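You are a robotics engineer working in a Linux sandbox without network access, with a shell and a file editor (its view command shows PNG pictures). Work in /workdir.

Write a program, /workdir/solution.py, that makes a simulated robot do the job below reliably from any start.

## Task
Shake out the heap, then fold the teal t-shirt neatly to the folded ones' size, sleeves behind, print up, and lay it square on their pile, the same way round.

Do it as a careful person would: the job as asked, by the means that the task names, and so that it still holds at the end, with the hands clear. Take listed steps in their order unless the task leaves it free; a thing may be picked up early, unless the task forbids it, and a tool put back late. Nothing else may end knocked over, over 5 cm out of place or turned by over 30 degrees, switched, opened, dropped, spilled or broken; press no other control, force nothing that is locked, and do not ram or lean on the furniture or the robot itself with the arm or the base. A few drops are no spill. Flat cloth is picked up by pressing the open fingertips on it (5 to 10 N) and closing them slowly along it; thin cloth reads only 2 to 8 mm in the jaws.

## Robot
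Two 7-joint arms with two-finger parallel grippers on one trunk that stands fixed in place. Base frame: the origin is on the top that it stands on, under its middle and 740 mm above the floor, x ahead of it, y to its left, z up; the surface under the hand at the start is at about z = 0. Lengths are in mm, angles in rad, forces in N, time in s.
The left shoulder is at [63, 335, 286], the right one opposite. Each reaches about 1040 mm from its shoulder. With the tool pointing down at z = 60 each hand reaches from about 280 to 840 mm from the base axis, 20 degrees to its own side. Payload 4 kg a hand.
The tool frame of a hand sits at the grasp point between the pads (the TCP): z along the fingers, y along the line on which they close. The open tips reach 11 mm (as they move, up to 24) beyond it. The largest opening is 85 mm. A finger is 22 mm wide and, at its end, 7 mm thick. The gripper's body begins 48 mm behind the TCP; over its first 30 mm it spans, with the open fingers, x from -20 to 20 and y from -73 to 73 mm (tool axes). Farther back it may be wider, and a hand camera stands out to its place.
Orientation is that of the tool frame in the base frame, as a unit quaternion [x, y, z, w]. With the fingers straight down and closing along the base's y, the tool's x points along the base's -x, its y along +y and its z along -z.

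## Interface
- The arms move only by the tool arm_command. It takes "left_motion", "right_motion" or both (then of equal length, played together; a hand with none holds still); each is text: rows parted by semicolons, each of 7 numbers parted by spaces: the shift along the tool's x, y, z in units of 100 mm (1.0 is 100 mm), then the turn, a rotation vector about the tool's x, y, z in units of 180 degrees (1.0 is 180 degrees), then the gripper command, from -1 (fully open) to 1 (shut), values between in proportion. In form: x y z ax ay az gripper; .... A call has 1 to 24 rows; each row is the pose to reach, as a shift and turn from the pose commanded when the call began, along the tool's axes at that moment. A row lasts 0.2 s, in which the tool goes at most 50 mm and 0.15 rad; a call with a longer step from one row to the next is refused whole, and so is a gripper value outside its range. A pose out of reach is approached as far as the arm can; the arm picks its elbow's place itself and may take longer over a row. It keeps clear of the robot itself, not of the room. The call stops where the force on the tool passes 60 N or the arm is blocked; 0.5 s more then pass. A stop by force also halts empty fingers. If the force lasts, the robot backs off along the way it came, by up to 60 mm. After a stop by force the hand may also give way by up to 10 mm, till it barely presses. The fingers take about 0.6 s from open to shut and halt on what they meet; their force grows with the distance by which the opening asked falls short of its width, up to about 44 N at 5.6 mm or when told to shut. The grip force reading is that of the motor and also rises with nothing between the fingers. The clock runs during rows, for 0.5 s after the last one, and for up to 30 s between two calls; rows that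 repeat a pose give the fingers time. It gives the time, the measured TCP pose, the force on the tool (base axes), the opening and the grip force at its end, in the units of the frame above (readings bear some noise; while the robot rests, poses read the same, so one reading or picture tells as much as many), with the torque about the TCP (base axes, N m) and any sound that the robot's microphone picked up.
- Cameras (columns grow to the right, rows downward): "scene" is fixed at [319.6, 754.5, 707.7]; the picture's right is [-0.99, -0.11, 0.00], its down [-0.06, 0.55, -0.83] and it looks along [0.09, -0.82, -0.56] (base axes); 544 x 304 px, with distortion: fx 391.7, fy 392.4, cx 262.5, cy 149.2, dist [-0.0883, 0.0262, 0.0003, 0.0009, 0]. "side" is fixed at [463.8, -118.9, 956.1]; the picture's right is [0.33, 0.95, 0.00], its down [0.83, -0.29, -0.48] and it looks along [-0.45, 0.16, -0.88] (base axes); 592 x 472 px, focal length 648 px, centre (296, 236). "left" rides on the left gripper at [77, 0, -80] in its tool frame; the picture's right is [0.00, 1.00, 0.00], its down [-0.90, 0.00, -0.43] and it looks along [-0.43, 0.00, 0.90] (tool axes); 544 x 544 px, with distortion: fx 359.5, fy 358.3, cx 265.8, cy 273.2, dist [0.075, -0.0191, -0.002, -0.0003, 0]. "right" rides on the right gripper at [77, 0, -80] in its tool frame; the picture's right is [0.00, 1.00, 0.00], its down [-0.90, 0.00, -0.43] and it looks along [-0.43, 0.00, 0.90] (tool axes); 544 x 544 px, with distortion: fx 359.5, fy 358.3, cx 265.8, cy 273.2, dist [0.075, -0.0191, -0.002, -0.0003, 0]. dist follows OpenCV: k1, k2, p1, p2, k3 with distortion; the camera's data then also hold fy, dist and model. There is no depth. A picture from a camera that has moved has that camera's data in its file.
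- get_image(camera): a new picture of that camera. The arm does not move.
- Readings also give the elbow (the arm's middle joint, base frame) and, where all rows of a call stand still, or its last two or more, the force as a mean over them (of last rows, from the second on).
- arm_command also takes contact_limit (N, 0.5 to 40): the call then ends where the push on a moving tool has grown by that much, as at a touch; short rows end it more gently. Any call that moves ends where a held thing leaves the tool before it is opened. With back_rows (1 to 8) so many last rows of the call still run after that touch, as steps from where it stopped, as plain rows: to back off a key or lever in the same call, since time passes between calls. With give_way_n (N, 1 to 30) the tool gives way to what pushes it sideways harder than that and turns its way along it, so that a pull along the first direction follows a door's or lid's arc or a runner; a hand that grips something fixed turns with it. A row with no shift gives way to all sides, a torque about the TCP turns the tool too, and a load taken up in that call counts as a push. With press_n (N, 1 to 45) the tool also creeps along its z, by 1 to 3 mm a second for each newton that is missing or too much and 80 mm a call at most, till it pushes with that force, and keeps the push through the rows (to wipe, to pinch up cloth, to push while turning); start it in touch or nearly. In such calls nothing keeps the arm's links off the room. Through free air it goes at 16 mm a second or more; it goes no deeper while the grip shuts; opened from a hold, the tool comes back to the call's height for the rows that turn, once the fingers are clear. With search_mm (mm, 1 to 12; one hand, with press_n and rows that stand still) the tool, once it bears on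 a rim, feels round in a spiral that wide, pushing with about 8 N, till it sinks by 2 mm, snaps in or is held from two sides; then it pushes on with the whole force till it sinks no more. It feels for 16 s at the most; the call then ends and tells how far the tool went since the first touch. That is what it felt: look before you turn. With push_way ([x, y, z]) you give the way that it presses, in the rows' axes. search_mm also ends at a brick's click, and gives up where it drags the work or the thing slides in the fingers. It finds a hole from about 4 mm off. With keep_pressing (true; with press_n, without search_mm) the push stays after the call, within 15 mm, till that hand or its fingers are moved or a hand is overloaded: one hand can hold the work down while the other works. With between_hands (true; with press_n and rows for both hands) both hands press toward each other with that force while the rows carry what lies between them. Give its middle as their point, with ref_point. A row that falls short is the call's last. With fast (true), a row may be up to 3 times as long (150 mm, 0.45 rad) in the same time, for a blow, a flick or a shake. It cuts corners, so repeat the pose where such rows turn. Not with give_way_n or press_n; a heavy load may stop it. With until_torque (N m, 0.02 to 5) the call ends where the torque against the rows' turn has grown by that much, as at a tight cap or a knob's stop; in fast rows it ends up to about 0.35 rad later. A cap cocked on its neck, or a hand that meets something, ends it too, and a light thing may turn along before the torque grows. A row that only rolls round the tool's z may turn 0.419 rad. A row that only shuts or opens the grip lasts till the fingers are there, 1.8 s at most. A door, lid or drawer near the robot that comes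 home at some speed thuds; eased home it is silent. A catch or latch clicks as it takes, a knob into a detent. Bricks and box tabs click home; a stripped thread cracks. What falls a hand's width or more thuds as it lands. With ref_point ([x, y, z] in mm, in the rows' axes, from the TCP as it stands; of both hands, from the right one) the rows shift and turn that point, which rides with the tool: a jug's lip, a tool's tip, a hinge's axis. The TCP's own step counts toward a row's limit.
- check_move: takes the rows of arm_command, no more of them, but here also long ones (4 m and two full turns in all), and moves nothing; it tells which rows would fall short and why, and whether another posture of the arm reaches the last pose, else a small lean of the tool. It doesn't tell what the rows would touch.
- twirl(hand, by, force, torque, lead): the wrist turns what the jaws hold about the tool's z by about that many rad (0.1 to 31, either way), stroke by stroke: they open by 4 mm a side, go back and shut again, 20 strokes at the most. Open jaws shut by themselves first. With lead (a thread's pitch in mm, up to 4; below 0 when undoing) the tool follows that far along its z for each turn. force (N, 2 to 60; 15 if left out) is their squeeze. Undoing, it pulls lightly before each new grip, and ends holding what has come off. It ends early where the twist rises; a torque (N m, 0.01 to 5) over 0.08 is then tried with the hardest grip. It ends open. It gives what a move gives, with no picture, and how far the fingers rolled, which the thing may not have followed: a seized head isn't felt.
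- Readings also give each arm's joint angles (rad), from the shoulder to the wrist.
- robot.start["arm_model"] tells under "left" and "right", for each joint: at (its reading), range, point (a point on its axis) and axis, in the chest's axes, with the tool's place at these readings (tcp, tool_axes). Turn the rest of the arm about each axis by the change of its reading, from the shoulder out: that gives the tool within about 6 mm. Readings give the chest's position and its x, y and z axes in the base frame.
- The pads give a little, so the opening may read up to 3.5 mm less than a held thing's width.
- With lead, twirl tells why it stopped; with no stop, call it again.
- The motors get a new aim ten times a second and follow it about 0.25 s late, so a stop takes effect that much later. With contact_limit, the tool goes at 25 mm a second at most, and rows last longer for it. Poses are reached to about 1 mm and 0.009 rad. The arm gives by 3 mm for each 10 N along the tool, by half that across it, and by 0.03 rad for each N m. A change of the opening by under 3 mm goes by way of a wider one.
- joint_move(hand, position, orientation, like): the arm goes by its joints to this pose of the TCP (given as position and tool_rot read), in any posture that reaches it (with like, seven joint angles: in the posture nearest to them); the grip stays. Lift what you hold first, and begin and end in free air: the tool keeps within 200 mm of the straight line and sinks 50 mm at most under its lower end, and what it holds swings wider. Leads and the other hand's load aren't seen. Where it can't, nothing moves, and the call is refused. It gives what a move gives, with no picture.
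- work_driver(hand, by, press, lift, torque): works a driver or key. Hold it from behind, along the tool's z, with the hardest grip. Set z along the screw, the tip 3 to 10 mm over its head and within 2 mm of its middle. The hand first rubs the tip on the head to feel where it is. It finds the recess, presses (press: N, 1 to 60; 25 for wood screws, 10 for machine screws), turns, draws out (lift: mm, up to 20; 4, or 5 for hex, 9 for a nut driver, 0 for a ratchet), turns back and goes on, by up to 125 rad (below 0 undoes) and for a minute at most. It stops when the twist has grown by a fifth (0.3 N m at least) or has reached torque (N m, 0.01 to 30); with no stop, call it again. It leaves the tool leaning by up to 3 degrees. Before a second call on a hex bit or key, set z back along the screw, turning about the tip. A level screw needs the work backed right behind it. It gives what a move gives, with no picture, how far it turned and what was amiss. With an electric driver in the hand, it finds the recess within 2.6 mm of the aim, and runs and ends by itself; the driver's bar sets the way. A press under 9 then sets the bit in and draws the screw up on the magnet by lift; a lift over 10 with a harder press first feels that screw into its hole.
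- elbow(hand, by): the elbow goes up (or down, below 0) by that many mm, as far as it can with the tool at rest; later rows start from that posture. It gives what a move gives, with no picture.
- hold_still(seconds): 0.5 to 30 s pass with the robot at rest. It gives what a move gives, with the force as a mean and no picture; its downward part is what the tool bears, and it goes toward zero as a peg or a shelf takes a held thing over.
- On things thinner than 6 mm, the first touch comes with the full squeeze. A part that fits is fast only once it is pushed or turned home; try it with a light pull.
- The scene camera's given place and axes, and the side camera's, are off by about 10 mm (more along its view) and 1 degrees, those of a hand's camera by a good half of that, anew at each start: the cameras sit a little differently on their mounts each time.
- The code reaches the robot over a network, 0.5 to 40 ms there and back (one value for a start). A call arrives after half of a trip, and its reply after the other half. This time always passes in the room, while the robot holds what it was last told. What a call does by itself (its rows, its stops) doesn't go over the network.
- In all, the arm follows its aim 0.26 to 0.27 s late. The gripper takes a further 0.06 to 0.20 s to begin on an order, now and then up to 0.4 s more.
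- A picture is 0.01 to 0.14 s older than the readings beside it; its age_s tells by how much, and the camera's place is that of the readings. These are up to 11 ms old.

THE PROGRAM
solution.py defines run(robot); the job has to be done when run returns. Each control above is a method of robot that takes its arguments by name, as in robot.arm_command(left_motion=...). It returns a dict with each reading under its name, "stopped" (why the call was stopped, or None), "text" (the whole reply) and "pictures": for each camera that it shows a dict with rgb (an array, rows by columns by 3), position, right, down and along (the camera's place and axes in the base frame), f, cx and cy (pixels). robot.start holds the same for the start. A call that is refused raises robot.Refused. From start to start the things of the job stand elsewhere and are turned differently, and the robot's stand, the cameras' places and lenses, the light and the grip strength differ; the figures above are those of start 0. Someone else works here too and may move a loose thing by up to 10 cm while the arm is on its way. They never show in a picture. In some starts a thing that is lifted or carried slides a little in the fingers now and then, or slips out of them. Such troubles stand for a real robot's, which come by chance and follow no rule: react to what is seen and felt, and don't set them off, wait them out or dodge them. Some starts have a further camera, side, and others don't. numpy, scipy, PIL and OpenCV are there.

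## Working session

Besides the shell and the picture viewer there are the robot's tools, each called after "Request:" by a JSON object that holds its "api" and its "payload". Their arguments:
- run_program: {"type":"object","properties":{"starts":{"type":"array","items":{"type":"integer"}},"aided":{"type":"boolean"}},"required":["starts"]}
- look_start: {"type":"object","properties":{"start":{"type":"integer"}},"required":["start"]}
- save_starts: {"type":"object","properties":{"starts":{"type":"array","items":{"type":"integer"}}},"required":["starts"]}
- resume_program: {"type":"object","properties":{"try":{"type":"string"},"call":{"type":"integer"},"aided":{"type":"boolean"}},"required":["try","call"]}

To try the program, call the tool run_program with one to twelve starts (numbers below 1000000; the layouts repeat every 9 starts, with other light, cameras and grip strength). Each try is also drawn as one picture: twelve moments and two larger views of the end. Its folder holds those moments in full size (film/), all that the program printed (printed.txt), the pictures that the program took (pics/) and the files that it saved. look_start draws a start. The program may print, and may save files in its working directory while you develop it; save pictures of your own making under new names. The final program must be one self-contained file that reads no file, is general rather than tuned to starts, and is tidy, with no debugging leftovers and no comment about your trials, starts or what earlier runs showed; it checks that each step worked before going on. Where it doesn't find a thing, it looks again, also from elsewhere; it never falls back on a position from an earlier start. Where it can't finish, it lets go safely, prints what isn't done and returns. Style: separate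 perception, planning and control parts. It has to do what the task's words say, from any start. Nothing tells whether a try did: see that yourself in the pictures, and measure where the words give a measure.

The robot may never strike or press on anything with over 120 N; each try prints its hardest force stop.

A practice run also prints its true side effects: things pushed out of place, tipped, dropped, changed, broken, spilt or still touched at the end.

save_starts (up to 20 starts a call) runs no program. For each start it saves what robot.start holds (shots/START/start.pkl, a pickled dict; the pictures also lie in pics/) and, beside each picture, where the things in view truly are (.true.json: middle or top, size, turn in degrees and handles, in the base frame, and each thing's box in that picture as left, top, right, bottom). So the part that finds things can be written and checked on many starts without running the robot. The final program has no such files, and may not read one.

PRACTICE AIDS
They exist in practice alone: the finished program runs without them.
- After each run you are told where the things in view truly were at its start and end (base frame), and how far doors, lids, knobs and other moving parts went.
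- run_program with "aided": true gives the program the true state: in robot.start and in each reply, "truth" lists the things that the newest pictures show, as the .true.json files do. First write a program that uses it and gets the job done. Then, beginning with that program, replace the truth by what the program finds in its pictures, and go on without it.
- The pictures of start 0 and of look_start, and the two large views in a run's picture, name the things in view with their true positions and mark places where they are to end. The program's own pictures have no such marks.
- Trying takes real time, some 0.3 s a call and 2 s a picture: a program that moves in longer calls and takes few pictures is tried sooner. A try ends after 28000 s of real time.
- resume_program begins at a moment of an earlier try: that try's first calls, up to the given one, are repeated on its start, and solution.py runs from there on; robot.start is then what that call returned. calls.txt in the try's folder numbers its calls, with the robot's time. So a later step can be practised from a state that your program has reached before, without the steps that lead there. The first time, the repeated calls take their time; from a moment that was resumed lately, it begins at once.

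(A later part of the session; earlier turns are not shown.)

```bash
cd /workdir && cat src/a_head.py src/d_plan.py
```

```text
"""Shake out the teal t-shirt, fold it like the folded ones and lay it on their pile.

Lengths are in mm and angles in degrees, in the robot's base frame. A hand's pose is the
vector [x, y, z, yaw, lean_x, lean_y, opening]: at yaw -180 the jaws close along y and the hand
camera is on the far side; the lean tells which way and how far the wrist tips from upright.
"""
import itertools
from dataclasses import dataclass

import cv2
import numpy as np
from scipy import ndimage, optimize
from scipy.spatial.transform import Rotation

HANDS = ("left", "right")
SIDES = {"left": 1, "right": -1}


class Trouble(Exception):
    """A step did not work as planned."""


class Missed(Trouble):
    """A pinch caught no cloth; the shirt still lies as it did."""


def heading(angle):
    return np.array([np.cos(np.radians(angle)), np.sin(np.radians(angle))])


def bearing(vector):
    return float(np.degrees(np.arctan2(vector[1], vector[0])))


def wrap(angle, period=360):
    return (angle + period / 2) % period - period / 2


def across(vector):
    return np.array([-vector[1], vector[0]])


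def distance(a, b):
    return float(np.linalg.norm(np.subtract(a, b)))


# ------------------------------------------------------------------ planning: moves

UP = np.array([0, 0, 1.0])
PINCH_OPENING, BRUSH_OPENING = 30, 46
PARKED = pose((440, -160), 240, opening=PINCH_OPENING)
WORK_MIDDLE = np.array([410, 120])
HANG_X, HANG_Z = 360, 480
LAY_END_X = 588
WIDEST_HOLD = 540
PILE_PADDING = 9
TOW_INSET = 14
FOLD_ROLL = 15


@dataclass
class Grip:
    """A place to pinch: the jaws close along the axis, or turned from it by one of the turns."""
    point: np.ndarray
    axis: float
    top: float = 2
    turns: tuple = (0,)


def camera_over(point, height, yaw=-180):
    """The pose in which the hand camera looks down on the point from this height."""
    result = pose(point, height, yaw, 15 * heading(yaw), 85)
    result[:3] -= tool_axes(result) @ [77, 0, -80]
    return result


def round_trip(point):
    """Poses from which the hand camera sees the point from three sides."""
    return [pose(point + (140, -45), 430, -260, opening=85), pose(point + (140, 35), 430, -100, opening=85),
            pose(point + (50, 35), 270, -180, (-12, 0), 85)]


def pinch_poses(grip):
    """(cost, pose just over the cloth) for every way of taking a grip; both tips land together."""
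    for turn, half_turns in itertools.product(grip.turns, range(-2, 3)):
        yaw = wrap(grip.axis + turn - 90, 180) + 180 * half_turns
        for lean in (0, 10, -10, 18, -18, 26, -26) if -320 < yaw < -40 else ():
            cost = 0.5 * abs(turn) + 0.6 * abs(lean) + 0.03 * abs(yaw + 170)
            yield cost, tips_at(grip.point, grip.top + 10, yaw, lean * heading(yaw), PINCH_OPENING)


def backed_off(start, by, opening=None):
    return shifted(start, -by * tool_axes(start)[:, 2], opening)


def pick_and_carry(grip, carries):
    """Routes that come down on the grip and go on by each of carries(pose), with their costs."""
    return [(cost + extra, [backed_off(at, 80), at, *way])
            for cost, at in pinch_poses(grip) for extra, way in carries(at)]


def hold_middle(spread):
    return max(WORK_MIDDLE[1], spread / 2 - 90)


def lift_options(grips):
    """Both hands take their grips and raise them side by side, the left hand to the left."""
    line = grips["left"].point - grips["right"].point
    spread, turn = np.linalg.norm(line), wrap(90 - bearing(line))

    def lift(side):
        def carries(at):
            yaw = np.clip(at[3] + turn, -280, -80)
            hanging = pose((HANG_X, hold_middle(spread) + side * spread / 2), HANG_Z, yaw)
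            yield 0.3 * abs(yaw - at[3] - turn), [shifted(at, 70 * UP, 0), hanging]
        return carries

    return {hand: pick_and_carry(grips[hand], lift(side)) for hand, side in SIDES.items()}


def lay_options(held, first_x):
    """The hanging shirt touches down near the robot and is drawn out away from it. In the last
    three waypoints the opened fingers brush the edge that they held flat."""
    spread = held["left"][1] - held["right"][1]
    options = {}
    for hand, side in SIDES.items():
        y, yaw = hold_middle(spread) + side * spread / 2, held[hand][3]
        options[hand] = [(0.3 * (abs(inward) - back), [
            pose((first_x, y), HANG_Z + 5, yaw, (0, inward)),
            pose((first_x + 15, y), HANG_Z - 45, yaw, (0, inward)),
            pose((0.5 * (first_x + LAY_END_X), y), 215, yaw),
            tips_at((LAY_END_X - 50, y), 30, yaw, (back, 0)),
            tips_at((LAY_END_X, y), 9, yaw, (back, 0)),
            *(tips_at((LAY_END_X + ahead, y), z - 0.45 * back, yaw, (back, 0), BRUSH_OPENING)
              for ahead, z in ((-4, 3), (30, 3), (55, 13)))])
            for inward, back in itertools.product((0, 12, -12), (0, -10, -20))]
    return options


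def toss_options(grip):
    """The left hand alone takes a grip and raises the shirt clear of the table."""
    def carries(at):
        yield 0, [shifted(at, 130 * UP, 0), pose((400, 110), 400, -180, (-20, 0)),
                  pose((430, 110), 570, -180, (-45, 0))]
    return {"left": pick_and_carry(grip, carries)}


def trail_options():
    """The shirt that hangs from the left hand is drawn out in a line across the table."""
    return {"left": [(0, [pose((430, first_y), 480, -180, (-35, 0)), pose((430, 230), 170, -180, (-10, 0)),
                          tips_at((430, 410), 10, -180, (0, 0))]) for first_y in (-40, 0, 40)]}


def set_down_options(poses, holding):
    """Hands that still hold cloth lower it over the free middle of the table; the others give way."""
    options = {}
    for hand, side in SIDES.items():
        start = poses[hand]
        if hand in holding:
            ends = [pose(start[:2] + share * (WORK_MIDDLE - start[:2]), 90, start[3]) for share in (1, 0.7, 0.4, 0)]
        else:
            ends = [shifted(start, (0, side * away, 0)) for away in (0, 80, 160)]
        options[hand] = [(10 * rank, [shifted(end, max(start[2] - end[2], 0) / 2 * UP), end])
                         for rank, end in enumerate(ends)]
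    return options


def fold_options(grips, ends, rises, top, draw=0):
    """Each hand draws its grip back, carries it in an arch and sets it down at its end. It turns
    along with the cloth as far as it can, so that the edge in its jaws falls forward and lies
    flat. The last waypoint takes the empty hand away."""
    def arch(hand):
        ahead = bearing(ends[hand] - grips[hand].point)
        back = -draw * heading(ahead)

        def carries(at):
            for forward, aside in itertools.product((36, 24, 12, 0, -18), (0, 15, -15)):
                lean = forward * heading(ahead) + aside * heading(ahead + 90)
                start = shifted(at, np.r_[back, 0.2 * draw - 10], 0)
                end = tips_at(ends[hand] + back, top + 6 + 0.3 * abs(forward), at[3], lean)
                way = [shifted(start + (end - start) * (1 - np.cos(angle)) / 2, rises[hand] * np.sin(angle) * UP)
                       for angle in np.linspace(0, np.pi, 9)[not draw:]]
                yield 0.8 * (36 - forward) + 0.4 * abs(aside), [*way, backed_off(end, 60, PINCH_OPENING)]
        return carries

    return {hand: pick_and_carry(grips[hand], arch(hand)) for hand in HANDS}


def tow_course(start, angle, pile, top, run_up, short):
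    """(place, height, neck direction) for the folded edge on its way round to the pile's neck end
    and straight onto the pile, where it stops short of home by that much."""
    home = TOW_INSET + short - pile.length / 2
    along, aside = pile.local(start)
    if abs(aside) < 70:
        lane = np.linspace(along, home, 4)
        return [(start, top + 25, angle), (pile.point(lane[1], aside / 3), top + 35, pile.angle),
                (pile.point(lane[2]), top + 30, pile.angle), (pile.point(home), top + 16, pile.angle)]
    entry = pile.point(run_up, -50)
    turned = min(angle, -60)
    return [(start + 10 * heading(angle + 150), 55, angle - 5),
            (start + 0.3 * (entry - start), 85, 0.25 * angle + 0.75 * turned),
            (start + 0.7 * (entry - start), 90, turned),
            (entry, top + 70, pile.angle - 55),
            (pile.point(run_up - 30, 15), top + 80, pile.angle - 20),
            (pile.point(run_up - 110, 5), top + 70, pile.angle),
            (pile.point(home + 50), top + 40, pile.angle),
            (pile.point(home), top + 16, pile.angle)]


def tow_options(grips, package, pile, top, run_up, short):
    """One hand or both tow the folded shirt by its folded edge. Its far end trails, which keeps
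    the folds shut. The last two waypoints take the empty hands away."""
    middle = np.mean([grip.point for grip in grips.values()], axis=0)
    course = tow_course(middle, package.angle, pile, top, run_up, short)
    shares = np.linspace(0, 1, len(course))
    leans = {"left": ([(0, 0), (15, 0), (10, 15)], [size * heading(pile.angle + 90) for size in (0, 12, 24)]),
             "right": ([size * heading(way) for size in (42, 50, 58) for way in (-105, -85)],
                       [size * heading(way) for size in (25, 37) for way in (-55, -30, -5)])}

    def tow(hand):
        aside = (grips[hand].point - middle) @ heading(package.angle + 90)

        def carries(at):
            for far, last in itertools.product(*leans[hand]) if abs(wrap(at[3] - package.angle + 90)) < 60 else ():
                lean = np.array([np.interp(shares, (0, 0.35, 0.62, 0.9), ends)
                                 for ends in np.transpose([at[4:6], far, far, last])]).T
                way = [tips_at(place + aside * heading(angle + 90), z, at[3] + wrap(angle - package.angle), tilt)
                       for (place, z, angle), tilt in zip(course, lean)]
                away = tips_at(pile.point(80, 1.5 * aside), top + 140, way[-1][3], far, PINCH_OPENING)
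                yield 0.3 * np.linalg.norm([far, last], axis=1).sum(), [
                    *way, backed_off(way[-1], 55, PINCH_OPENING), away]
        return carries

    return {hand: pick_and_carry(grip, tow(hand)) for hand, grip in grips.items()}


# ------------------------------------------------------------------ planning: where to take hold

def both_ways(first, second):
    return [{"left": first, "right": second}, {"left": second, "right": first}]


def tip_grip(corner, axis, deeper):
    """A grip with both fingertips on the cloth of a corner."""
    return Grip(corner.point + (24 + deeper) * corner.inward, axis, 6, (0, 30, -30, 60, -60, 90))


def pair_grips(outline, pair, deeper):
    """Grips on two corners. Where an edge runs between them the jaws close across it and close
    to it, so that it stands up between them and comes to lie flat either way up."""
    grips = []
    for corner, other in (pair, pair[::-1]):
        line = bearing(other.point - corner.point)
        off_line = wrap(bearing(corner.inward) - line)
        inward = heading(line + 90 * np.sign(off_line))
        probes = corner.point + 19 * heading(line) + np.arange(20, -20, -1)[:, None] * inward
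        outside = outline.depth(probes) < 0
        if 65 < corner.angle < 125 and abs(abs(off_line) - corner.angle / 2) < 25 and outside[-1] > outside[0]:
            edge = probes[outside.argmax()]
            grips.append(Grip(edge + (15 + deeper) * inward, bearing(inward), 2, (0, 20, -20, 40, -40)))
        else:
            grips.append(tip_grip(corner, line + 90, deeper))
    return grips


def are_ends(pair, ends):
    return len(ends) == 2 and all(min(distance(corner.point, end) for end in ends) < 70 for corner in pair)


def promise(outline, pair, last_ends):
    """Sharp corners far apart are likely true corners; cloth on both sides of them hangs folded."""
    first, second = pair
    share = np.mean((outline.points - first.point) @ across(second.point - first.point) > 0)
    return (distance(first.point, second.point) - 1.5 * (first.angle + second.angle)
            - 150 * min(share, 1 - share) - 300 * are_ends(pair, last_ends))


def print_down_way(ways, keys, print_up):
    """Of the two ways to share two named corners between the hands, those that may lay the print down."""
    if print_up is None:
        return ways
    first, second = (cut_point(*key) for key in keys)
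    same_side_up = (CUT_MIDDLE - second) @ across(first - second) > 0
    return [ways[int(same_side_up == print_up)]]


def opening_holds(outline, layout, last_ends, deeper):
    """Two-handed holds that should open the shirt further, the most promising first. Each is a
    list of ways to share its grips between the hands. The hem comes first, taken so that the
    print will go down; a hold on one side brings the hem round to where that can be done."""
    corners, print_up = free_corners(outline, layout), print_is_up(outline, layout)

    def holds(named, face):
        for keys in named:
            pair = [corners[key] for key in keys if key in corners]
            if len(pair) == 2 and distance(pair[0].point, pair[1].point) > 190 and not are_ends(pair, last_ends):
                yield print_down_way(both_ways(*pair_grips(outline, pair, deeper)), keys, face)

    hem, tops = (("hem", 1), ("hem", -1)), ("sleeve", "shoulder", "cuff")
    sides = [(("hem", side), (top, side)) for top in tops for side in (1, -1)]
    if all(key in corners and corners[key].angle < 125 for key in hem):
        yield from holds([hem], print_up)
    yield from holds(sides[:2], print_up)
    yield from holds(sides + [((top, 1), (other, -1)) for top in tops for other in tops], None)
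    pairs = sorted(itertools.combinations(outline.corners, 2), key=lambda pair: -promise(outline, pair, last_ends))
    for pair in pairs[:6]:
        if distance(pair[0].point, pair[1].point) > 190:
            yield both_ways(*pair_grips(outline, pair, deeper))


def lone_grips(outline, deeper):
    """Single grips, the sharpest and most outlying corner first."""
    ranked = sorted(outline.corners, key=lambda corner: corner.angle - 0.5 * distance(corner.point, outline.centre))
    return [tip_grip(corner, bearing(corner.inward), 3 * deeper) for corner in ranked]


def edge_grip(outline, near, inward, inset, top, turns=(0,)):
    """A grip across the silhouette's edge where that passes this point."""
    probes = near + np.arange(-45, 46)[:, None] * heading(inward)
    inside = np.min([outline.depth(probes + aside * heading(inward + 90)) for aside in (-6, 6)], 0) > 0
    if inside[0] or not inside.any():
        raise Trouble("an edge of the shirt is not in its place")
    return Grip(probes[inside.argmax()] + inset * heading(inward), inward, top, turns)


def side_grips(outline, frame, side, deeper):
    """Grips on one side edge of the flat shirt: at the hem and far out on the sleeve."""
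    inward = frame.angle - 90 * side
    hem = edge_grip(outline, frame.point(22 + deeper, side * frame.width / 2), inward, 16 + deeper, 2, (0, 20, -20))
    along, aside = frame.local(outline.points).T
    fit = (outline.depth(outline.points) > 14 + deeper) & (along > 320) & (along < 380)
    score = np.where(fit, side * aside + 0.3 * along, -np.inf)
    return hem, Grip(outline.points[score.argmax()], inward, 4, (0, 20, -20, 40, -40))


def end_grips(outline, box, end, spread, inset, top):
    """Grips side by side on the box's front (1) or back (-1) end, whichever faces the robot."""
    inward = box.angle + 90 + 90 * end
    return {hand: edge_grip(outline, box.point(end * (box.length / 2 - 10), -end * side * spread / 2),
                            inward, inset, top) for hand, side in SIDES.items()}


def side_fold_choices(outline, frame, side, creases, deeper):
    """Ways to fold one side in. creases: how far from the frame's middle the fold is to run, at
    the hem and at the sleeve."""
    grips = side_grips(outline, frame, side, deeper)
    spots = [frame.local(grip.point) for grip in grips]
    ends = [frame.point(along, side * (2 * crease + FOLD_ROLL) - aside)
            for (along, aside), crease in zip(spots, creases)]
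    rises = [0.37 * distance(grip.point, end) for grip, end in zip(grips, ends)]
    return [[fold_options(*way, 4) for way in zip(both_ways(*grips), both_ways(*ends), both_ways(*rises))]]


def half_fold_choices(outline, strip, length, deeper):
    """Ways to fold the strip's neck end over its hem, so that it gets this length."""
    grips = end_grips(outline, strip, 1, strip.width - 40, 19 + deeper, 6)
    spots = {hand: strip.local(grip.point) for hand, grip in grips.items()}
    ends = {hand: strip.point(strip.length - along - 2 * length - FOLD_ROLL, aside)
            for hand, (along, aside) in spots.items()}
    return ([fold_options(grips, ends, dict.fromkeys(HANDS, 110), 16, draw)] for draw in (70, 40, 10))


def tow_choices(outline, package, pile, top, deeper):
    """Ways to tow the folded shirt home: with both hands as far as they reach, or with the left."""
    under = top if distance(package.point(-package.length / 2), pile.centre) < pile.length / 2 + 20 else 0
    for short, spread, run_up in itertools.product((0, 10, 45, 90), (130, 105), (210, 170)) if not under else ():
        grips = end_grips(outline, package, -1, spread, 17 + deeper, 14)
        yield [tow_options(grips, package, pile, top, run_up, short)]
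    grip = edge_grip(outline, package.point(-package.length / 2), package.angle, 17 + deeper, under + 14)
    yield [tow_options({"left": grip}, package, pile, top, 260, 0)]
```

```bash
cd /workdir && cat src/e_control.py src/f_task.py
```

```text
# ------------------------------------------------------------------ control

class Hands:
    """Moves the two hands along routes of poses and checks that they got there."""

    def __init__(self, robot):
        self.robot = robot
        self.reading = robot.start
        self.planner = RoutePlanner(robot.start)
        self.aim = {hand: pose((0, 0), 0, opening=self.width(hand)) for hand in HANDS}

    def position(self, hand):
        return np.array(self.reading[hand + "_position"], float)

    def axes(self, hand):
        return Rotation.from_quat(self.reading[hand + "_tool_rot"]).as_matrix()

    def width(self, hand):
        return self.reading[hand + "_gripper_width"]

    def pose(self, hand):
        """The measured pose, with the opening last asked for."""
        axes, aim = self.axes(hand), self.aim[hand]
        up = -axes[:, 2]
        lean = heading(bearing(up)) * np.degrees(np.arccos(min(up[2], 1)))
        left_over = tool_axes(pose((0, 0), 0, aim[3], lean)).T @ axes
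        yaw = aim[3] - bearing(left_over[:, 0])
        return pose(self.position(hand), self.position(hand)[2], yaw, lean, aim[6])

    def plan(self, options):
        joints = {hand: np.array(self.reading[hand + "_joint angles"]) for hand in HANDS}
        return self.planner.choose(joints, {hand: self.pose(hand) for hand in HANDS}, options)

    def rows(self, hand, poses):
        axes = self.axes(hand)
        shifts = (poses[:, :3] - self.position(hand)) @ axes / 100
        turns = Rotation.from_matrix(axes.T @ tool_axes(poses)).as_rotvec() / np.pi
        grips = np.clip(1 - 2 * poses[:, 6] / 85, -1, 1)
        return "; ".join(" ".join(f"{value:.5f}" for value in row) for row in np.c_[shifts, turns, grips])

    def play(self, paths, **options):
        """Plays one pose a row; gives why the robot stopped early, if it did."""
        for first in range(0, len(next(iter(paths.values()))), 24):
            part = {hand: np.array(path[first:first + 24]) for hand, path in paths.items()}
            motions = {hand + "_motion": self.rows(hand, poses) for hand, poses in part.items()}
            try:
                self.reading = self.robot.arm_command(**motions, **options)
            except self.robot.Refused as refusal:
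                return str(refusal)
            self.aim.update({hand: poses[-1] for hand, poses in part.items()})
            if self.reading["stopped"]:
                return self.reading["stopped"]
            if not options.keys() & {"press_n", "contact_limit"}:
                for hand in part:
                    if distance(self.position(hand), self.aim[hand][:3]) > 15:
                        return f"the {hand} hand fell short"
        return None

    def travel(self, routes, step=45, **options):
        routes = {hand: np.array([self.pose(hand), *route]) for hand, route in routes.items()}
        if step > 50:
            options["fast"] = True
        return self.play(subdivide(routes, step, min(step / 6, 20)), **options)

    def move(self, routes, step=45):
        stopped = self.travel(routes, step)
        if stopped:
            raise Trouble(stopped)

    def take_posture(self, hand, target):
        """Goes to a pose by the joints, which also puts the elbow on top; tells whether it could."""
        try:
            self.reading = self.robot.joint_move(
                hand=hand, position=target[:3].tolist(),
                orientation=Rotation.from_matrix(tool_axes(target)).as_quat().tolist(),
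                like=self.planner.arms[hand].posture(target, ELBOW_Y[hand]).tolist())
        except self.robot.Refused:
            return False
        self.aim[hand] = np.r_[target[:6], self.aim[hand][6]]
        return not self.reading["stopped"]

    def mend_posture(self, hand):
        """Brings back an elbow that has wandered, with the hand staying where it is."""
        if abs(self.reading[hand + "_elbow"][1] - ELBOW_Y[hand]) > 45:
            self.take_posture(hand, self.aim[hand])

    def picture(self):
        return self.robot.get_image(camera="left")["pictures"]["left"]

    def go(self, targets):
        """Takes empty hands to their targets, together or one ahead of the other."""
        options = {}
        for hand, target in targets.items():
            start = self.pose(hand)
            raised = shifted(start, max(target[2] - start[2], 0) * UP)
            level = shifted(target, (start[2] - target[2]) * UP)
            outward = shifted(start, (max(330 - start[0], 0), 0, 40))
            options[hand] = [(cost, [via, target]) for cost, via in (
                (0, (start + target) / 2), (5, start), (5, target), (8, raised), (8, level), (8, outward))]
        plan = self.plan(options)
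        if plan is None or self.travel(plan[1], 110):
            held_up = [hand for hand in targets if not self.take_posture(hand, targets[hand])]
            if not all(self.take_posture(hand, targets[hand]) for hand in held_up):
                raise Trouble("the arms found no way")

    def pinch(self, routes):
        """Comes down on the cloth, presses on it and closes the jaws; checks that they hold cloth."""
        self.move({hand: [route[0], route[0], backed_off(route[1], 45)] for hand, route in routes.items()}, 110)
        self.travel(legs(routes, 1, 2), contact_limit=4)
        openings = np.r_[[1] * 5, np.linspace(0.8, 0, 5), 0, 0]
        paths = {hand: [shifted(self.pose(hand), 0.3 * (k % 2) * self.axes(hand)[:, 0], share * route[1][6])
                        for k, share in enumerate(openings)] for hand, route in routes.items()}
        self.play(paths, press_n=6.5)
        if not self.holding(routes, 1.25):
            self.release(routes)
            raise Missed("a pinch caught no cloth")

    def holding(self, hands, least=0.6):
        return all(least < self.width(hand) < 20 for hand in hands)

    def carry(self, routes, step=45):
        self.move(routes, step)
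        if not self.holding(routes):
            raise Trouble("the cloth slipped out of the jaws")

    def open(self, hands, opening=PINCH_OPENING):
        self.play({hand: [shifted(self.pose(hand), 0.4 * row * UP, opening) for row in range(1, 5)]
                   for hand in hands})

    def retreat(self, hands, by=80):
        self.move({hand: [backed_off(self.pose(hand), by)] for hand in hands})

    def release(self, hands, retreat=80):
        self.open(hands)
        self.retreat(hands, retreat)

    def stretch(self, widest):
        """Draws the hands apart until the cloth between them is taut."""
        extra = (widest - distance(self.position("left"), self.position("right"))) / 2
        if extra > 3:
            self.travel({hand: [shifted(self.pose(hand), (0, side * extra, 0))] for hand, side in SIDES.items()},
                        10, contact_limit=2.5)
            self.carry({hand: [shifted(self.pose(hand), (0, -3 * side, 0))] for hand, side in SIDES.items()})

    def shake(self, hands, stroke):
        beats = (1, 1, -1, -1) * 3 + (0,)
        paths = {hand: [shifted(self.pose(hand), beat * stroke) for beat in beats] for hand in hands}
        stopped = self.play(paths, fast=True)
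        if stopped or not self.holding(hands):
            raise Trouble(stopped or "the cloth slipped out of the jaws")


# ------------------------------------------------------------------ the job

ROUNDS = 30
SPREADS_PER_TOSS = 7
LOOKOUTS = ((230, 420), (330, 580), (480, 450), (410, 120), (330, -20))


class Job:
    def __init__(self, robot):
        self.hands = Hands(robot)
        self.finder = LayoutFinder()
        self.mount = np.zeros(6)
        self.pile = self.pile_top = None
        self.last_ends = []
        self.spreads = 0

    # ---- looking

    def picture_from(self, target):
        self.hands.go({"right": PARKED, "left": target})
        self.hands.mend_posture("right")
        return self.hands.picture()

    def view(self, point, height):
        return View(self.picture_from(camera_over(point, height)), self.mount)

    def calibrate_camera(self):
        """Finds the flower on the pile and measures the camera's mount and the pile's height by it."""
        self.hands.take_posture("left", pose((330, 430), 400))
        self.hands.take_posture("right", PARKED)
        for point in LOOKOUTS:
            first = self.picture_from(camera_over(point, 560))
            pixel = flower_pixel(View(first))
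            if pixel is None:
                continue
            flower = View(first).on_plane(pixel, 40)
            found = calibrate([first, *map(self.picture_from, round_trip(flower))])
            if found:
                self.mount, self.pile_top = found[0], found[1][2]
                return self.locate_pile(flower)
        raise Trouble("the pile was not found")

    def locate_pile(self, near):
        for point in (near + (70, 0), *LOOKOUTS):
            pile = find_pile(self.view(point, 500), self.pile_top)
            if pile:
                self.pile = pile
                return
        raise Trouble("the pile was not found")

    def look(self, z=3, point=WORK_MIDDLE, height=590):
        """The shirt's outline at height z; looks from further places until all of it has been seen."""
        views = [self.view(point, height)]
        if point is WORK_MIDDLE:
            self.hands.mend_posture("left")
        for elsewhere in LOOKOUTS:
            outline, unseen = find_shirt(views, z)
            if outline and len(unseen) < 4:
                return outline
            views.append(self.view(np.clip(unseen.mean(0), (260, -20), (480, 560)) if outline else elsewhere, 560))
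        outline, _ = find_shirt(views, z)
        if outline is None:
            raise Trouble("the teal shirt was not found")
        return outline

    # ---- handling

    def best_plan(self, choices):
        plans = [plan for plan in map(self.hands.plan, choices) if plan]
        return min(plans, key=lambda plan: plan[0])[1] if plans else None

    def first_plan(self, alternatives, what):
        routes = next(filter(None, map(self.best_plan, alternatives)), None)
        if routes is None:
            raise Trouble(what + " is out of reach")
        return routes

    def pick(self, routes, step=45):
        self.hands.pinch(routes)
        self.hands.carry(legs(routes, 2), step)

    def transfer(self, routes, step=45):
        """Pinches, carries as far as the routes keep the jaws shut, lets go and leaves."""
        end = 2 + np.count_nonzero(routes["left"][2:, 6] == 0)
        self.pick(legs(routes, 0, end), step)
        self.hands.open(routes)
        self.hands.travel(legs(routes, end))

    @staticmethod
    def insist(step):
        """Does a step that begins with a look and a pinch; after a miss it pinches further in."""
        for deeper in (0, 4, 9):
            try:
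                return step(deeper)
            except Missed:
                continue
        raise Trouble("the cloth could not be pinched")

    def let_go(self):
        """Sets down whatever is still held and draws the hands back."""
        hands = self.hands
        holding = [hand for hand in HANDS if hands.holding([hand])]
        if any(hands.position(hand)[2] > 180 for hand in holding):
            routes = self.best_plan([set_down_options({hand: hands.pose(hand) for hand in HANDS}, holding)])
            if routes:
                hands.travel(routes)
        hands.open(HANDS)
        for hand in HANDS:
            if hands.position(hand)[2] < 150:
                hands.travel({hand: [backed_off(hands.pose(hand), 70)]})
        self.last_ends = []

    # ---- shaking out

    def toss(self, outline, deeper):
        """Lifts the shirt by one corner, shakes it and draws it out in a line."""
        self.pick(self.first_plan(([toss_options(grip)] for grip in lone_grips(outline, deeper)), "the shirt"))
        self.hands.shake(["left"], 45 * UP)
        self.hands.carry(self.first_plan([[trail_options()]], "the table"))
        self.hands.release(["left"])
        self.last_ends, self.spreads = [], 0

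    def spread(self, routes):
        """Lifts the shirt with both hands, stretches and shakes it and draws it out on the table."""
        self.pick(routes)
        self.hands.stretch(WIDEST_HOLD)
        self.hands.shake(HANDS, 25 * UP)
        held = {hand: self.hands.pose(hand) for hand in HANDS}
        lay = self.first_plan(([lay_options(held, first_x)] for first_x in range(160, 400, 30)), "the table")
        self.hands.carry(legs(lay, 0, 1), 35)
        self.hands.carry(legs(lay, 1, -3), 40)
        self.last_ends = [self.hands.position(hand)[:2] for hand in HANDS]
        self.hands.open(HANDS, BRUSH_OPENING)
        self.hands.move(legs(lay, -3), 12)
        self.hands.retreat(HANDS)

    def shake_out(self, deeper):
        """Gives the shirt's outline and frame if it lies ready for folding; otherwise works on it once."""
        outline = self.look()
        layout = self.finder.find(outline)
        frame = flat_frame(outline, layout)
        if frame:
            self.spreads = 0
            return outline, frame
        self.spreads += not deeper
        promising = outline.span > 320 and self.spreads <= SPREADS_PER_TOSS
        holds = opening_holds(outline, layout, self.last_ends, deeper) if promising else ()
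        routes = next(filter(None, (self.best_plan(map(lift_options, ways)) for ways in holds)), None)
        return self.spread(routes) if routes else self.toss(outline, deeper)

    # ---- folding

    def fold_side(self, outline, frame, side, creases):
        def step(deeper):
            choices = side_fold_choices(self.look() if deeper else outline, frame, side, creases, deeper)
            self.transfer(self.first_plan(choices, "the side edge"))

        self.insist(step)
        folded = self.look(8)
        if np.abs(side_profile(folded, frame, side) - np.mean(creases)).max() > 28:
            raise Trouble("a side did not stay folded in")
        return folded

    def fold_sides(self, outline, frame):
        width = self.pile.width - 6
        outline = self.fold_side(outline, frame, -1, [width / 2 + 2] * 2)
        return self.fold_side(outline, frame, 1, width - side_profile(outline, frame, -1)[[1, -3]])

    def fold_in_half(self, outline, frame):
        def step(deeper):
            seen = self.look(8) if deeper else outline
            strip = neat_box(seen, frame.angle, CUT["collar"][0], self.pile.width - 4)
            if strip is None:
                raise Trouble("the sides are not folded in straight")
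            choices = half_fold_choices(seen, strip, self.pile.length, deeper)
            self.transfer(self.first_plan(choices, "the shoulder edge"))

        self.insist(step)

    def stack(self):
        """Tows the folded shirt onto the pile, until it is seen to lie there square and neat."""
        self.locate_pile(self.pile.centre)
        pile, top = self.pile, self.pile_top + PILE_PADDING
        outline = self.look(15)
        for deeper in (0, 4, 9, 9, 9):
            package = find_package(outline, pile)
            if package is None:
                raise Trouble("the shirt is not folded neatly")
            short, aside = pile.local(package.centre)
            if np.hypot(short, aside) < 18 and abs(wrap(package.angle - pile.angle)) < 7:
                return
            if short < 10 and abs(aside) < 100:
                break
            try:
                self.transfer(self.first_plan(tow_choices(outline, package, pile, top, deeper), "the pile"), 25)
            except Trouble:
                self.let_go()
            arrived = distance(self.hands.position("left")[:2], pile.centre) < 220
            outline = self.look(top + 18, pile.point(60), 500) if arrived else self.look(15)
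        raise Trouble("the shirt does not lie square on the pile")

    def do(self):
        """Whenever a step goes wrong, the shirt is shaken out and folded anew."""
        self.calibrate_camera()
        reason = "the shirt could not be spread out"
        for _ in range(ROUNDS):
            try:
                flat = self.insist(self.shake_out)
                if flat:
                    outline, frame = flat
                    self.fold_in_half(self.fold_sides(outline, frame), frame)
                    return self.stack()
            except Trouble as trouble:
                reason = trouble
                self.let_go()
        raise Trouble(reason)


def run(robot):
    job = Job(robot)
    try:
        job.do()
    except Trouble as trouble:
        job.let_go()
        print("Not done: the teal t-shirt does not lie folded on the pile;", trouble)
```

```bash
cd /workdir && cat src/b_see.py src/b_shirt.py
```

```text
# ------------------------------------------------------------------ perception: pictures

CELL = 2.0
MAP_ORIGIN = np.array([-100.0, -440.0])
MAP_POINTS = MAP_ORIGIN + CELL * np.moveaxis(np.indices((420, 600)), 0, -1)
MOUNT_SPREAD = np.array([3, 3, 7, 0.006, 0.006, 0.006])


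class View:
    """A picture of the hand camera; mount corrects the camera's place and turn on the hand."""

    def __init__(self, picture, mount=(0,) * 6):
        axes = np.array([picture["right"], picture["down"], picture["along"]], float).T
        self.position = picture["position"] + axes @ mount[:3]
        self.axes = axes @ Rotation.from_rotvec(mount[3:]).as_matrix()
        self.focal = np.array([picture["f"], picture.get("fy", picture["f"])])
        self.middle = np.array([picture["cx"], picture["cy"]])
        self.distortion = np.array(picture.get("dist", np.zeros(5)), float)
        self.rgb = picture["rgb"]

    def slopes(self, points, z):
        local = (np.insert(np.asarray(points, float), 2, z, axis=-1) - self.position) @ self.axes
        return np.clip(local[..., :2] / np.maximum(local[..., 2:], 1), -1.2, 1.2)

    def pixels(self, points, z):
        x, y = np.moveaxis(self.slopes(points, z), -1, 0)
        k1, k2, p1, p2, k3 = self.distortion
        r2 = x * x + y * y
        radial = 1 + r2 * (k1 + r2 * (k2 + r2 * k3))
        bent = np.stack([x * radial + 2 * p1 * x * y + p2 * (r2 + 2 * x * x),
                         y * radial + 2 * p2 * x * y + p1 * (r2 + 2 * y * y)], -1)
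        return bent * self.focal + self.middle

    def on_plane(self, pixel, z):
        slopes = cv2.undistortPoints((np.reshape(pixel, (1, 1, 2)) - self.middle) / self.focal,
                                     np.eye(3), self.distortion)
        ray = self.axes @ np.r_[slopes.ravel(), 1]
        return (self.position + ray * (z - self.position[2]) / ray[2])[:2]

    def sees(self, points, z):
        """Which points are in the picture and not where the open fingers show."""
        pixels, slopes = self.pixels(points, z), self.slopes(points, z)
        inside = ((pixels > 2) & (pixels < np.array(self.rgb.shape[1::-1]) - 3)).all(-1)
        return inside & ((slopes[..., 1] < 0.12) | (np.abs(slopes[..., 0]) < 0.3)) & (slopes[..., 1] < 0.65)

    def top_view(self, z):
        """The colours on the plane at height z as a map, and which of its cells were seen."""
        pixels = self.pixels(MAP_POINTS, z).astype(np.float32)
        smooth = cv2.GaussianBlur(self.rgb.astype(np.float32), (0, 0), 0.6)
        return cv2.remap(smooth, pixels, None, cv2.INTER_LINEAR), self.sees(MAP_POINTS, z)


def is_teal(colours):
    red, green, blue = np.moveaxis(colours.astype(np.float32), -1, 0)
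    return (green > 1.22 * red + 4) & (blue < 1.5 * green)


def is_pink(colours):
    red, green, blue = np.moveaxis(colours.astype(np.float32), -1, 0)
    return (red > 1.25 * green + 10) & (blue > 0.88 * green)


def largest_part(mask):
    labels, count = ndimage.label(mask)
    if not count:
        return mask
    return ndimage.binary_fill_holes(labels == 1 + np.bincount(labels.ravel())[1:].argmax())


def flower_pixel(view):
    """Where the picture shows the round pink flower of a shirt other than the teal one, or None."""
    smooth = cv2.GaussianBlur(view.rgb, (0, 0), 1)
    pink = ndimage.binary_opening(ndimage.binary_fill_holes(is_pink(smooth)), iterations=5)
    labels, _ = ndimage.label(pink)
    on_teal = np.unique(labels[ndimage.binary_dilation(ndimage.binary_opening(is_teal(smooth), iterations=4),
                                                       iterations=9)])
    pixels = np.argwhere(largest_part(pink & ~np.isin(labels, on_teal)))[:, ::-1]
    if len(pixels) < 400:
        return None
    small, large = np.linalg.eigvalsh(np.cov(pixels.T))
    return pixels.mean(0) if small > 0.5 * large else None


def calibrate(pictures):
    """The camera's mount and the flower's place, from pictures of the pile taken all round."""
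    sightings = [(picture, flower_pixel(View(picture))) for picture in pictures]
    sightings = [(picture, pixel) for picture, pixel in sightings if pixel is not None]
    if len(sightings) < 3:
        return None

    def errors(guess):
        mount, flower = guess[:6] * MOUNT_SPREAD, guess[6:]
        misses = [View(picture, mount).pixels(flower[:2], flower[2]) - pixel for picture, pixel in sightings]
        return np.r_[np.ravel(misses) / 0.5, guess[:6]]

    first = View(sightings[0][0]).on_plane(sightings[0][1], 0)
    found = optimize.least_squares(errors, np.r_[np.zeros(6), first, 0])
    return (found.x[:6] * MOUNT_SPREAD, found.x[6:]) if found.cost < 25 else None


@dataclass
class Box:
    """A rectangle on the table; length runs along its angle."""
    centre: np.ndarray
    angle: float
    length: float
    width: float

    def point(self, along, aside=0):
        return self.centre + along * heading(self.angle) + aside * heading(self.angle + 90)

    def local(self, points):
        return (points - self.centre) @ np.array([heading(self.angle), heading(self.angle + 90)]).T


def side_direction(mask, near):
    """Of the four directions in which a rectangular mask's sides run, the nearest to this one."""
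    _, _, angle = cv2.minAreaRect(MAP_POINTS[mask].astype(np.float32))
    return near + wrap(angle - near, 90)


def fit_box(mask, rough_angle):
    """The box of a folded shirt, squared by its two long sides."""
    points = MAP_POINTS[mask]
    box = Box(points.mean(0), rough_angle, 0, 0)
    for _ in range(4):
        along, aside = box.local(points).T
        low, high = np.percentile(along, [0.3, 99.7])
        levels = np.linspace(low, high, 21)[3:-4]
        sides = np.array([np.percentile(aside[np.abs(along - level) < 4], [0.5, 99.5]) for level in levels])
        slope, _ = np.polyfit(levels, sides.mean(1), 1)
        box = Box(box.point((low + high) / 2, np.median(sides.mean(1))), box.angle + np.degrees(np.arctan(slope)),
                  high - low + CELL, np.median(np.diff(sides)) + CELL)
    return box


def find_pile(view, top):
    """The top folded shirt as a box whose angle points to the neck, or None."""
    pixel = flower_pixel(view)
    if pixel is None:
        return None
    flower = view.on_plane(pixel, top)
    colours, seen = view.top_view(top)
    red, green, blue = np.moveaxis(np.log(colours + 8), -1, 0)
    tint = cv2.GaussianBlur(np.dstack([red - green, blue - green]), (0, 0), 0.7)
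    radius = np.linalg.norm(MAP_POINTS - flower, axis=-1)
    cloth = np.median(tint[seen & (radius > 45) & (radius < 80)], axis=0)
    table = np.median(tint[seen & (radius > 180) & (radius < 260)], axis=0)
    like_cloth = np.linalg.norm(tint - cloth, axis=-1) < 0.55 * distance(cloth, table)
    mask = largest_part(ndimage.binary_opening(like_cloth & seen | (radius < 70), iterations=2))
    if (ndimage.binary_dilation(mask, iterations=2) & ~seen).any():
        return None
    return fit_box(mask, side_direction(mask, bearing(MAP_POINTS[mask].mean(0) - flower)))


# ------------------------------------------------------------------ perception: the shirt

# The shirt's cut as (along, aside) from the middle of its hem; the other half mirrors it.
CUT = {"hem": (0, 161), "armpit": (263, 161), "cuff": (250, 205), "sleeve": (345, 245),
       "shoulder": (397, 133), "collar": (437, 52), "nape": (422, 0)}
CUT_MIDDLE = np.array([220.0, 0.0])
CUT_FLOWER = np.array([308.0, 0.0])
FLOWER_FROM_NECK = CUT["collar"][0] - CUT_FLOWER[0]
WHOLE_FLOWER = 2000
CUT_ORIGIN = np.array([-500.0, -700.0])


def depth_map(mask, cell):
    """Distance from the mask's outline, positive inside."""
    inside, outside = (cv2.distanceTransform(part.astype(np.uint8), cv2.DIST_L2, 5) for part in (mask, ~mask))
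    return cell * np.where(mask, inside - 0.5, 0.5 - outside)


def look_up(grid, origin, cell, points):
    return ndimage.map_coordinates(grid, np.moveaxis((points - origin) / cell, -1, 0), order=1, mode="nearest")


def cut_point(name, side):
    return np.array(CUT[name], float) * [1, side]


def draw_cut():
    half = np.array(list(CUT.values()), float)
    outline = (np.r_[half, half[::-1] * [1, -1]] - CUT_ORIGIN) / CELL
    return cv2.fillPoly(np.zeros((700, 700), np.uint8), [np.int32(outline[:, ::-1].round())], 1) > 0


CUT_MASK = draw_cut()
CUT_AREA = CUT_MASK.sum() * CELL ** 2
CUT_DEPTH = depth_map(CUT_MASK, CELL)


def cut_depth(points):
    return look_up(CUT_DEPTH, CUT_ORIGIN, CELL, points)


@dataclass
class Corner:
    point: np.ndarray
    inward: np.ndarray
    angle: float


class Outline:
    """The shirt's silhouette on the table map, its corners, and what shows of its pink flower."""

    def __init__(self, mask, pink):
        self.mask = mask
        self.points = MAP_POINTS[mask]
        self.centre = self.points.mean(0)
        self.cover = len(self.points) * CELL ** 2 / CUT_AREA
        self.depths = depth_map(mask, CELL)
        self.flower_area = (pink & mask).sum() * CELL ** 2
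        self.flower = MAP_POINTS[pink & mask].mean(0) if self.flower_area > 300 else None
        contours, _ = cv2.findContours(mask.astype(np.uint8), cv2.RETR_EXTERNAL, cv2.CHAIN_APPROX_NONE)
        ring = MAP_ORIGIN + CELL * max(contours, key=len)[:, 0, ::-1]
        ring = np.r_[ring, ring[:1]]
        run = np.r_[0, np.cumsum(np.linalg.norm(np.diff(ring, axis=0), axis=1))]
        self.edge = np.stack([np.interp(np.arange(0, run[-1], CELL), run, axis) for axis in ring.T], 1)
        self.span = 2 * cv2.minEnclosingCircle(self.edge.astype(np.float32))[1]
        self.corners = self.find_corners()

    def depth(self, points):
        return look_up(self.depths, MAP_ORIGIN, CELL, np.atleast_2d(points))

    def find_corners(self, reach=15):
        legs = [np.roll(self.edge, step, 0) - self.edge for step in (reach, -reach)]
        back, ahead = (leg / np.maximum(np.linalg.norm(leg, axis=1, keepdims=True), 1e-6) for leg in legs)
        angles = np.degrees(np.arccos(np.clip((back * ahead).sum(1), -1, 1)))
        inward = (back + ahead) / np.maximum(np.linalg.norm(back + ahead, axis=1, keepdims=True), 1e-6)
        angles[self.depth(self.edge + 10 * inward) < 1] = 180
        angles = ndimage.gaussian_filter1d(angles, 1, mode="wrap")
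        tips = (angles == ndimage.minimum_filter1d(angles, 2 * reach + 1, mode="wrap")) & (angles < 150)
        return [Corner(self.edge[k], inward[k], angles[k]) for k in np.flatnonzero(tips)]


def find_shirt(views, z):
    """The shirt's outline from one or more views, and the points where it may go on unseen."""
    teal = pink = seen = np.zeros(MAP_POINTS.shape[:2], bool)
    for view in views:
        colours, visible = view.top_view(z)
        teal = teal | is_teal(colours) & visible & ~seen
        pink = pink | is_pink(colours) & visible & ~seen
        seen = seen | visible
    teal = largest_part(ndimage.binary_opening(teal))
    if teal.sum() * CELL ** 2 < 0.03 * CUT_AREA:
        return None, []
    pink = ndimage.binary_opening(pink, iterations=2) & ndimage.binary_closing(
        teal, np.ones((9, 9)), iterations=4)
    mask = largest_part(teal | ndimage.binary_dilation(pink, iterations=2))
    return Outline(mask, pink), MAP_POINTS[ndimage.binary_dilation(mask) & ~seen]


@dataclass
class Layout:
    """The cut laid over a silhouette, folded once along a line given by its normal and offset."""
    frame: Box
    normal: float
    offset: float
    match: float = 0.0

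    def beyond(self, spots):
        return (spots - CUT_MIDDLE) @ heading(self.normal) - self.offset

    def mirrored(self, spots):
        return spots - 2 * self.beyond(spots)[..., None] * heading(self.normal)

    def depth(self, points):
        local = self.frame.local(points)
        return np.minimum(-self.beyond(local), np.maximum(cut_depth(local), cut_depth(self.mirrored(local))))

    def place(self, spot):
        return self.frame.point(*(self.mirrored(spot) if self.beyond(spot) > 0 else spot))

    def overlap(self, spot):
        """How deep this point of the cut lies in the other layer; below 0 where it lies alone."""
        return float(cut_depth(self.mirrored(spot[None]))[0])


class LayoutFinder:
    """Matches silhouettes against the cut, flat or folded once."""
    RADII = np.arange(6, 340, 12)[:, None]
    POLAR = RADII[..., None] * heading(np.arange(0, 360, 5)).T
    NO_FOLD = 600

    def __init__(self):
        grid = np.moveaxis(np.mgrid[-200:640:12, -420:420:12], 0, -1).astype(float)
        folds = [(0, self.NO_FOLD), *itertools.product(range(0, 360, 15), range(0, 220, 25))]
        self.layouts = [Layout(Box(np.zeros(2), 0, 0, 0), *fold) for fold in folds]
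        self.centres = [grid[layout.depth(grid) > 0].mean(0) for layout in self.layouts]
        shapes = np.array([layout.depth(centre + self.POLAR) > 0
                           for layout, centre in zip(self.layouts, self.centres)]) * self.RADII
        self.sizes = shapes.sum((1, 2))
        self.spectra = np.fft.rfft(shapes).conj()

    def find(self, outline):
        shape = outline.depth(outline.centre + self.POLAR) > 0
        shared = np.fft.irfft((self.spectra * np.fft.rfft(shape)).sum(1))
        matches = shared / (self.sizes[:, None] + (shape * self.RADII).sum() - shared)
        near = MAP_POINTS[::5, ::5][outline.depths[::5, ::5] > -70]
        found = []
        for k in {0, *np.argsort(-matches.max(1))[:8]}:
            angle = 5 * matches[k].argmax()
            origin = Box(outline.centre, angle, 0, 0).point(*-self.centres[k])
            guess = [*origin, angle, self.layouts[k].normal, self.layouts[k].offset]
            found.append(self.refine(guess, near, outline))
        return max(found, key=lambda layout: layout.match + 0.04 * (layout.offset == self.NO_FOLD))

    @staticmethod
    def refine(guess, points, outline):
        seen = np.tanh(outline.depth(points) / 15)

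        def build(values):
            return Layout(Box(values[:2], values[2], 0, 0), values[3], values[4])

        def errors(values):
            layout = build(values)
            misses = np.tanh(layout.depth(points) / 15) - seen
            if outline.flower is None:
                return misses
            return np.r_[misses, max(distance(layout.place(CUT_FLOWER), outline.flower) - 35, 0) / 8]

        result = optimize.least_squares(errors, guess, x_scale=[4, 4, 1, 1, 4], ftol=2e-3, max_nfev=15)
        layout = build(result.x)
        inside = layout.depth(points) > 0
        layout.match = (inside & (seen > 0)).sum() / (inside | (seen > 0)).sum()
        if outline.flower is not None:
            layout.match -= result.fun[-1] / 50
        return layout


def free_corners(outline, layout):
    """The silhouette's corners that are corners of the cut lying alone, by (name, side)."""
    found = {}
    if layout.match > 0.8:
        for key in itertools.product(("hem", "sleeve", "cuff", "shoulder"), (1, -1)):
            spot = cut_point(*key)
            beyond = layout.beyond(spot)
            if layout.overlap(spot) > -15 and not -30 < beyond < 60:
                continue
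            place = layout.place(spot - beyond * heading(layout.normal) * (0 < beyond < 60))
            corner = min(outline.corners, key=lambda c: distance(c.point, place) + 0.2 * c.angle)
            if distance(corner.point, place) < 55:
                found[key] = corner
    return found


def print_is_up(outline, layout):
    """Whether the print side is up where the shirt is not folded over; None if that does not show.
    The part that is folded over is taken to lie on top."""
    shows = outline.flower is not None
    if layout.offset < 50:
        return None
    if layout.beyond(CUT_FLOWER) > -25:
        return not shows
    if layout.overlap(CUT_FLOWER) > 15:
        return True if outline.flower_area > WHOLE_FLOWER else None
    return shows


def side_profile(outline, frame, side):
    """How far the silhouette reaches to one side of the frame, from the hem up to the shoulder."""
    along, aside = frame.local(outline.points).T
    return np.array([np.max(side * aside[np.abs(along - level) < 12], initial=0) for level in range(25, 390, 24)])


def flat_frame(outline, layout):
    """If the shirt lies flat, print down and with its neck toward the robot: its frame, which
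    starts in the middle of the hem. Otherwise None."""
    rough = layout.frame
    if layout.match < 0.88 or outline.flower is not None or abs(wrap(rough.angle - 180)) > 12:
        return None
    body = fit_box(outline.mask & (rough.local(MAP_POINTS)[..., 0] < 235), rough.angle)
    centre = rough.local(body.centre)
    frame = Box(rough.point(centre[0] - body.length / 2, centre[1]), rough.angle, 0, body.width)
    needed = [frame.point(along, side * aside) for side in (1, -1) for along, aside in (
        (20, 0), (25, 70), (35, 135), (100, 140), (200, 142), (350, 168), (378, 115), (408, 52), (400, 0))]
    stray = cut_depth(frame.local(outline.points)).min()
    return frame if outline.depth(np.array(needed)).min() > -2 and stray > -30 else None


def neat_box(outline, angle, length, width):
    """The silhouette's box if the shirt fills it and it has about this size; otherwise None."""
    box = fit_box(outline.mask, angle)
    filled = outline.cover * CUT_AREA / (box.length * box.width)
    stray = np.abs(box.local(outline.points)[:, 1]).max() - box.width / 2
    fits = abs(box.length - length) < 0.11 * length and abs(box.width - width) < 0.14 * width
    return box if fits and filled > 0.86 and stray < 20 else None


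def find_package(outline, pile):
    """If the shirt lies folded like those on the pile, print up: its box, pointing to the neck."""
    if outline.flower_area > WHOLE_FLOWER:
        for near in (pile.angle - 10, pile.angle - 70):
            box = neat_box(outline, side_direction(outline.mask, near), pile.length + 5, pile.width + 8)
            if box and distance(box.point(box.length / 2 - FLOWER_FROM_NECK), outline.flower) < 28:
                return box
    return None
```

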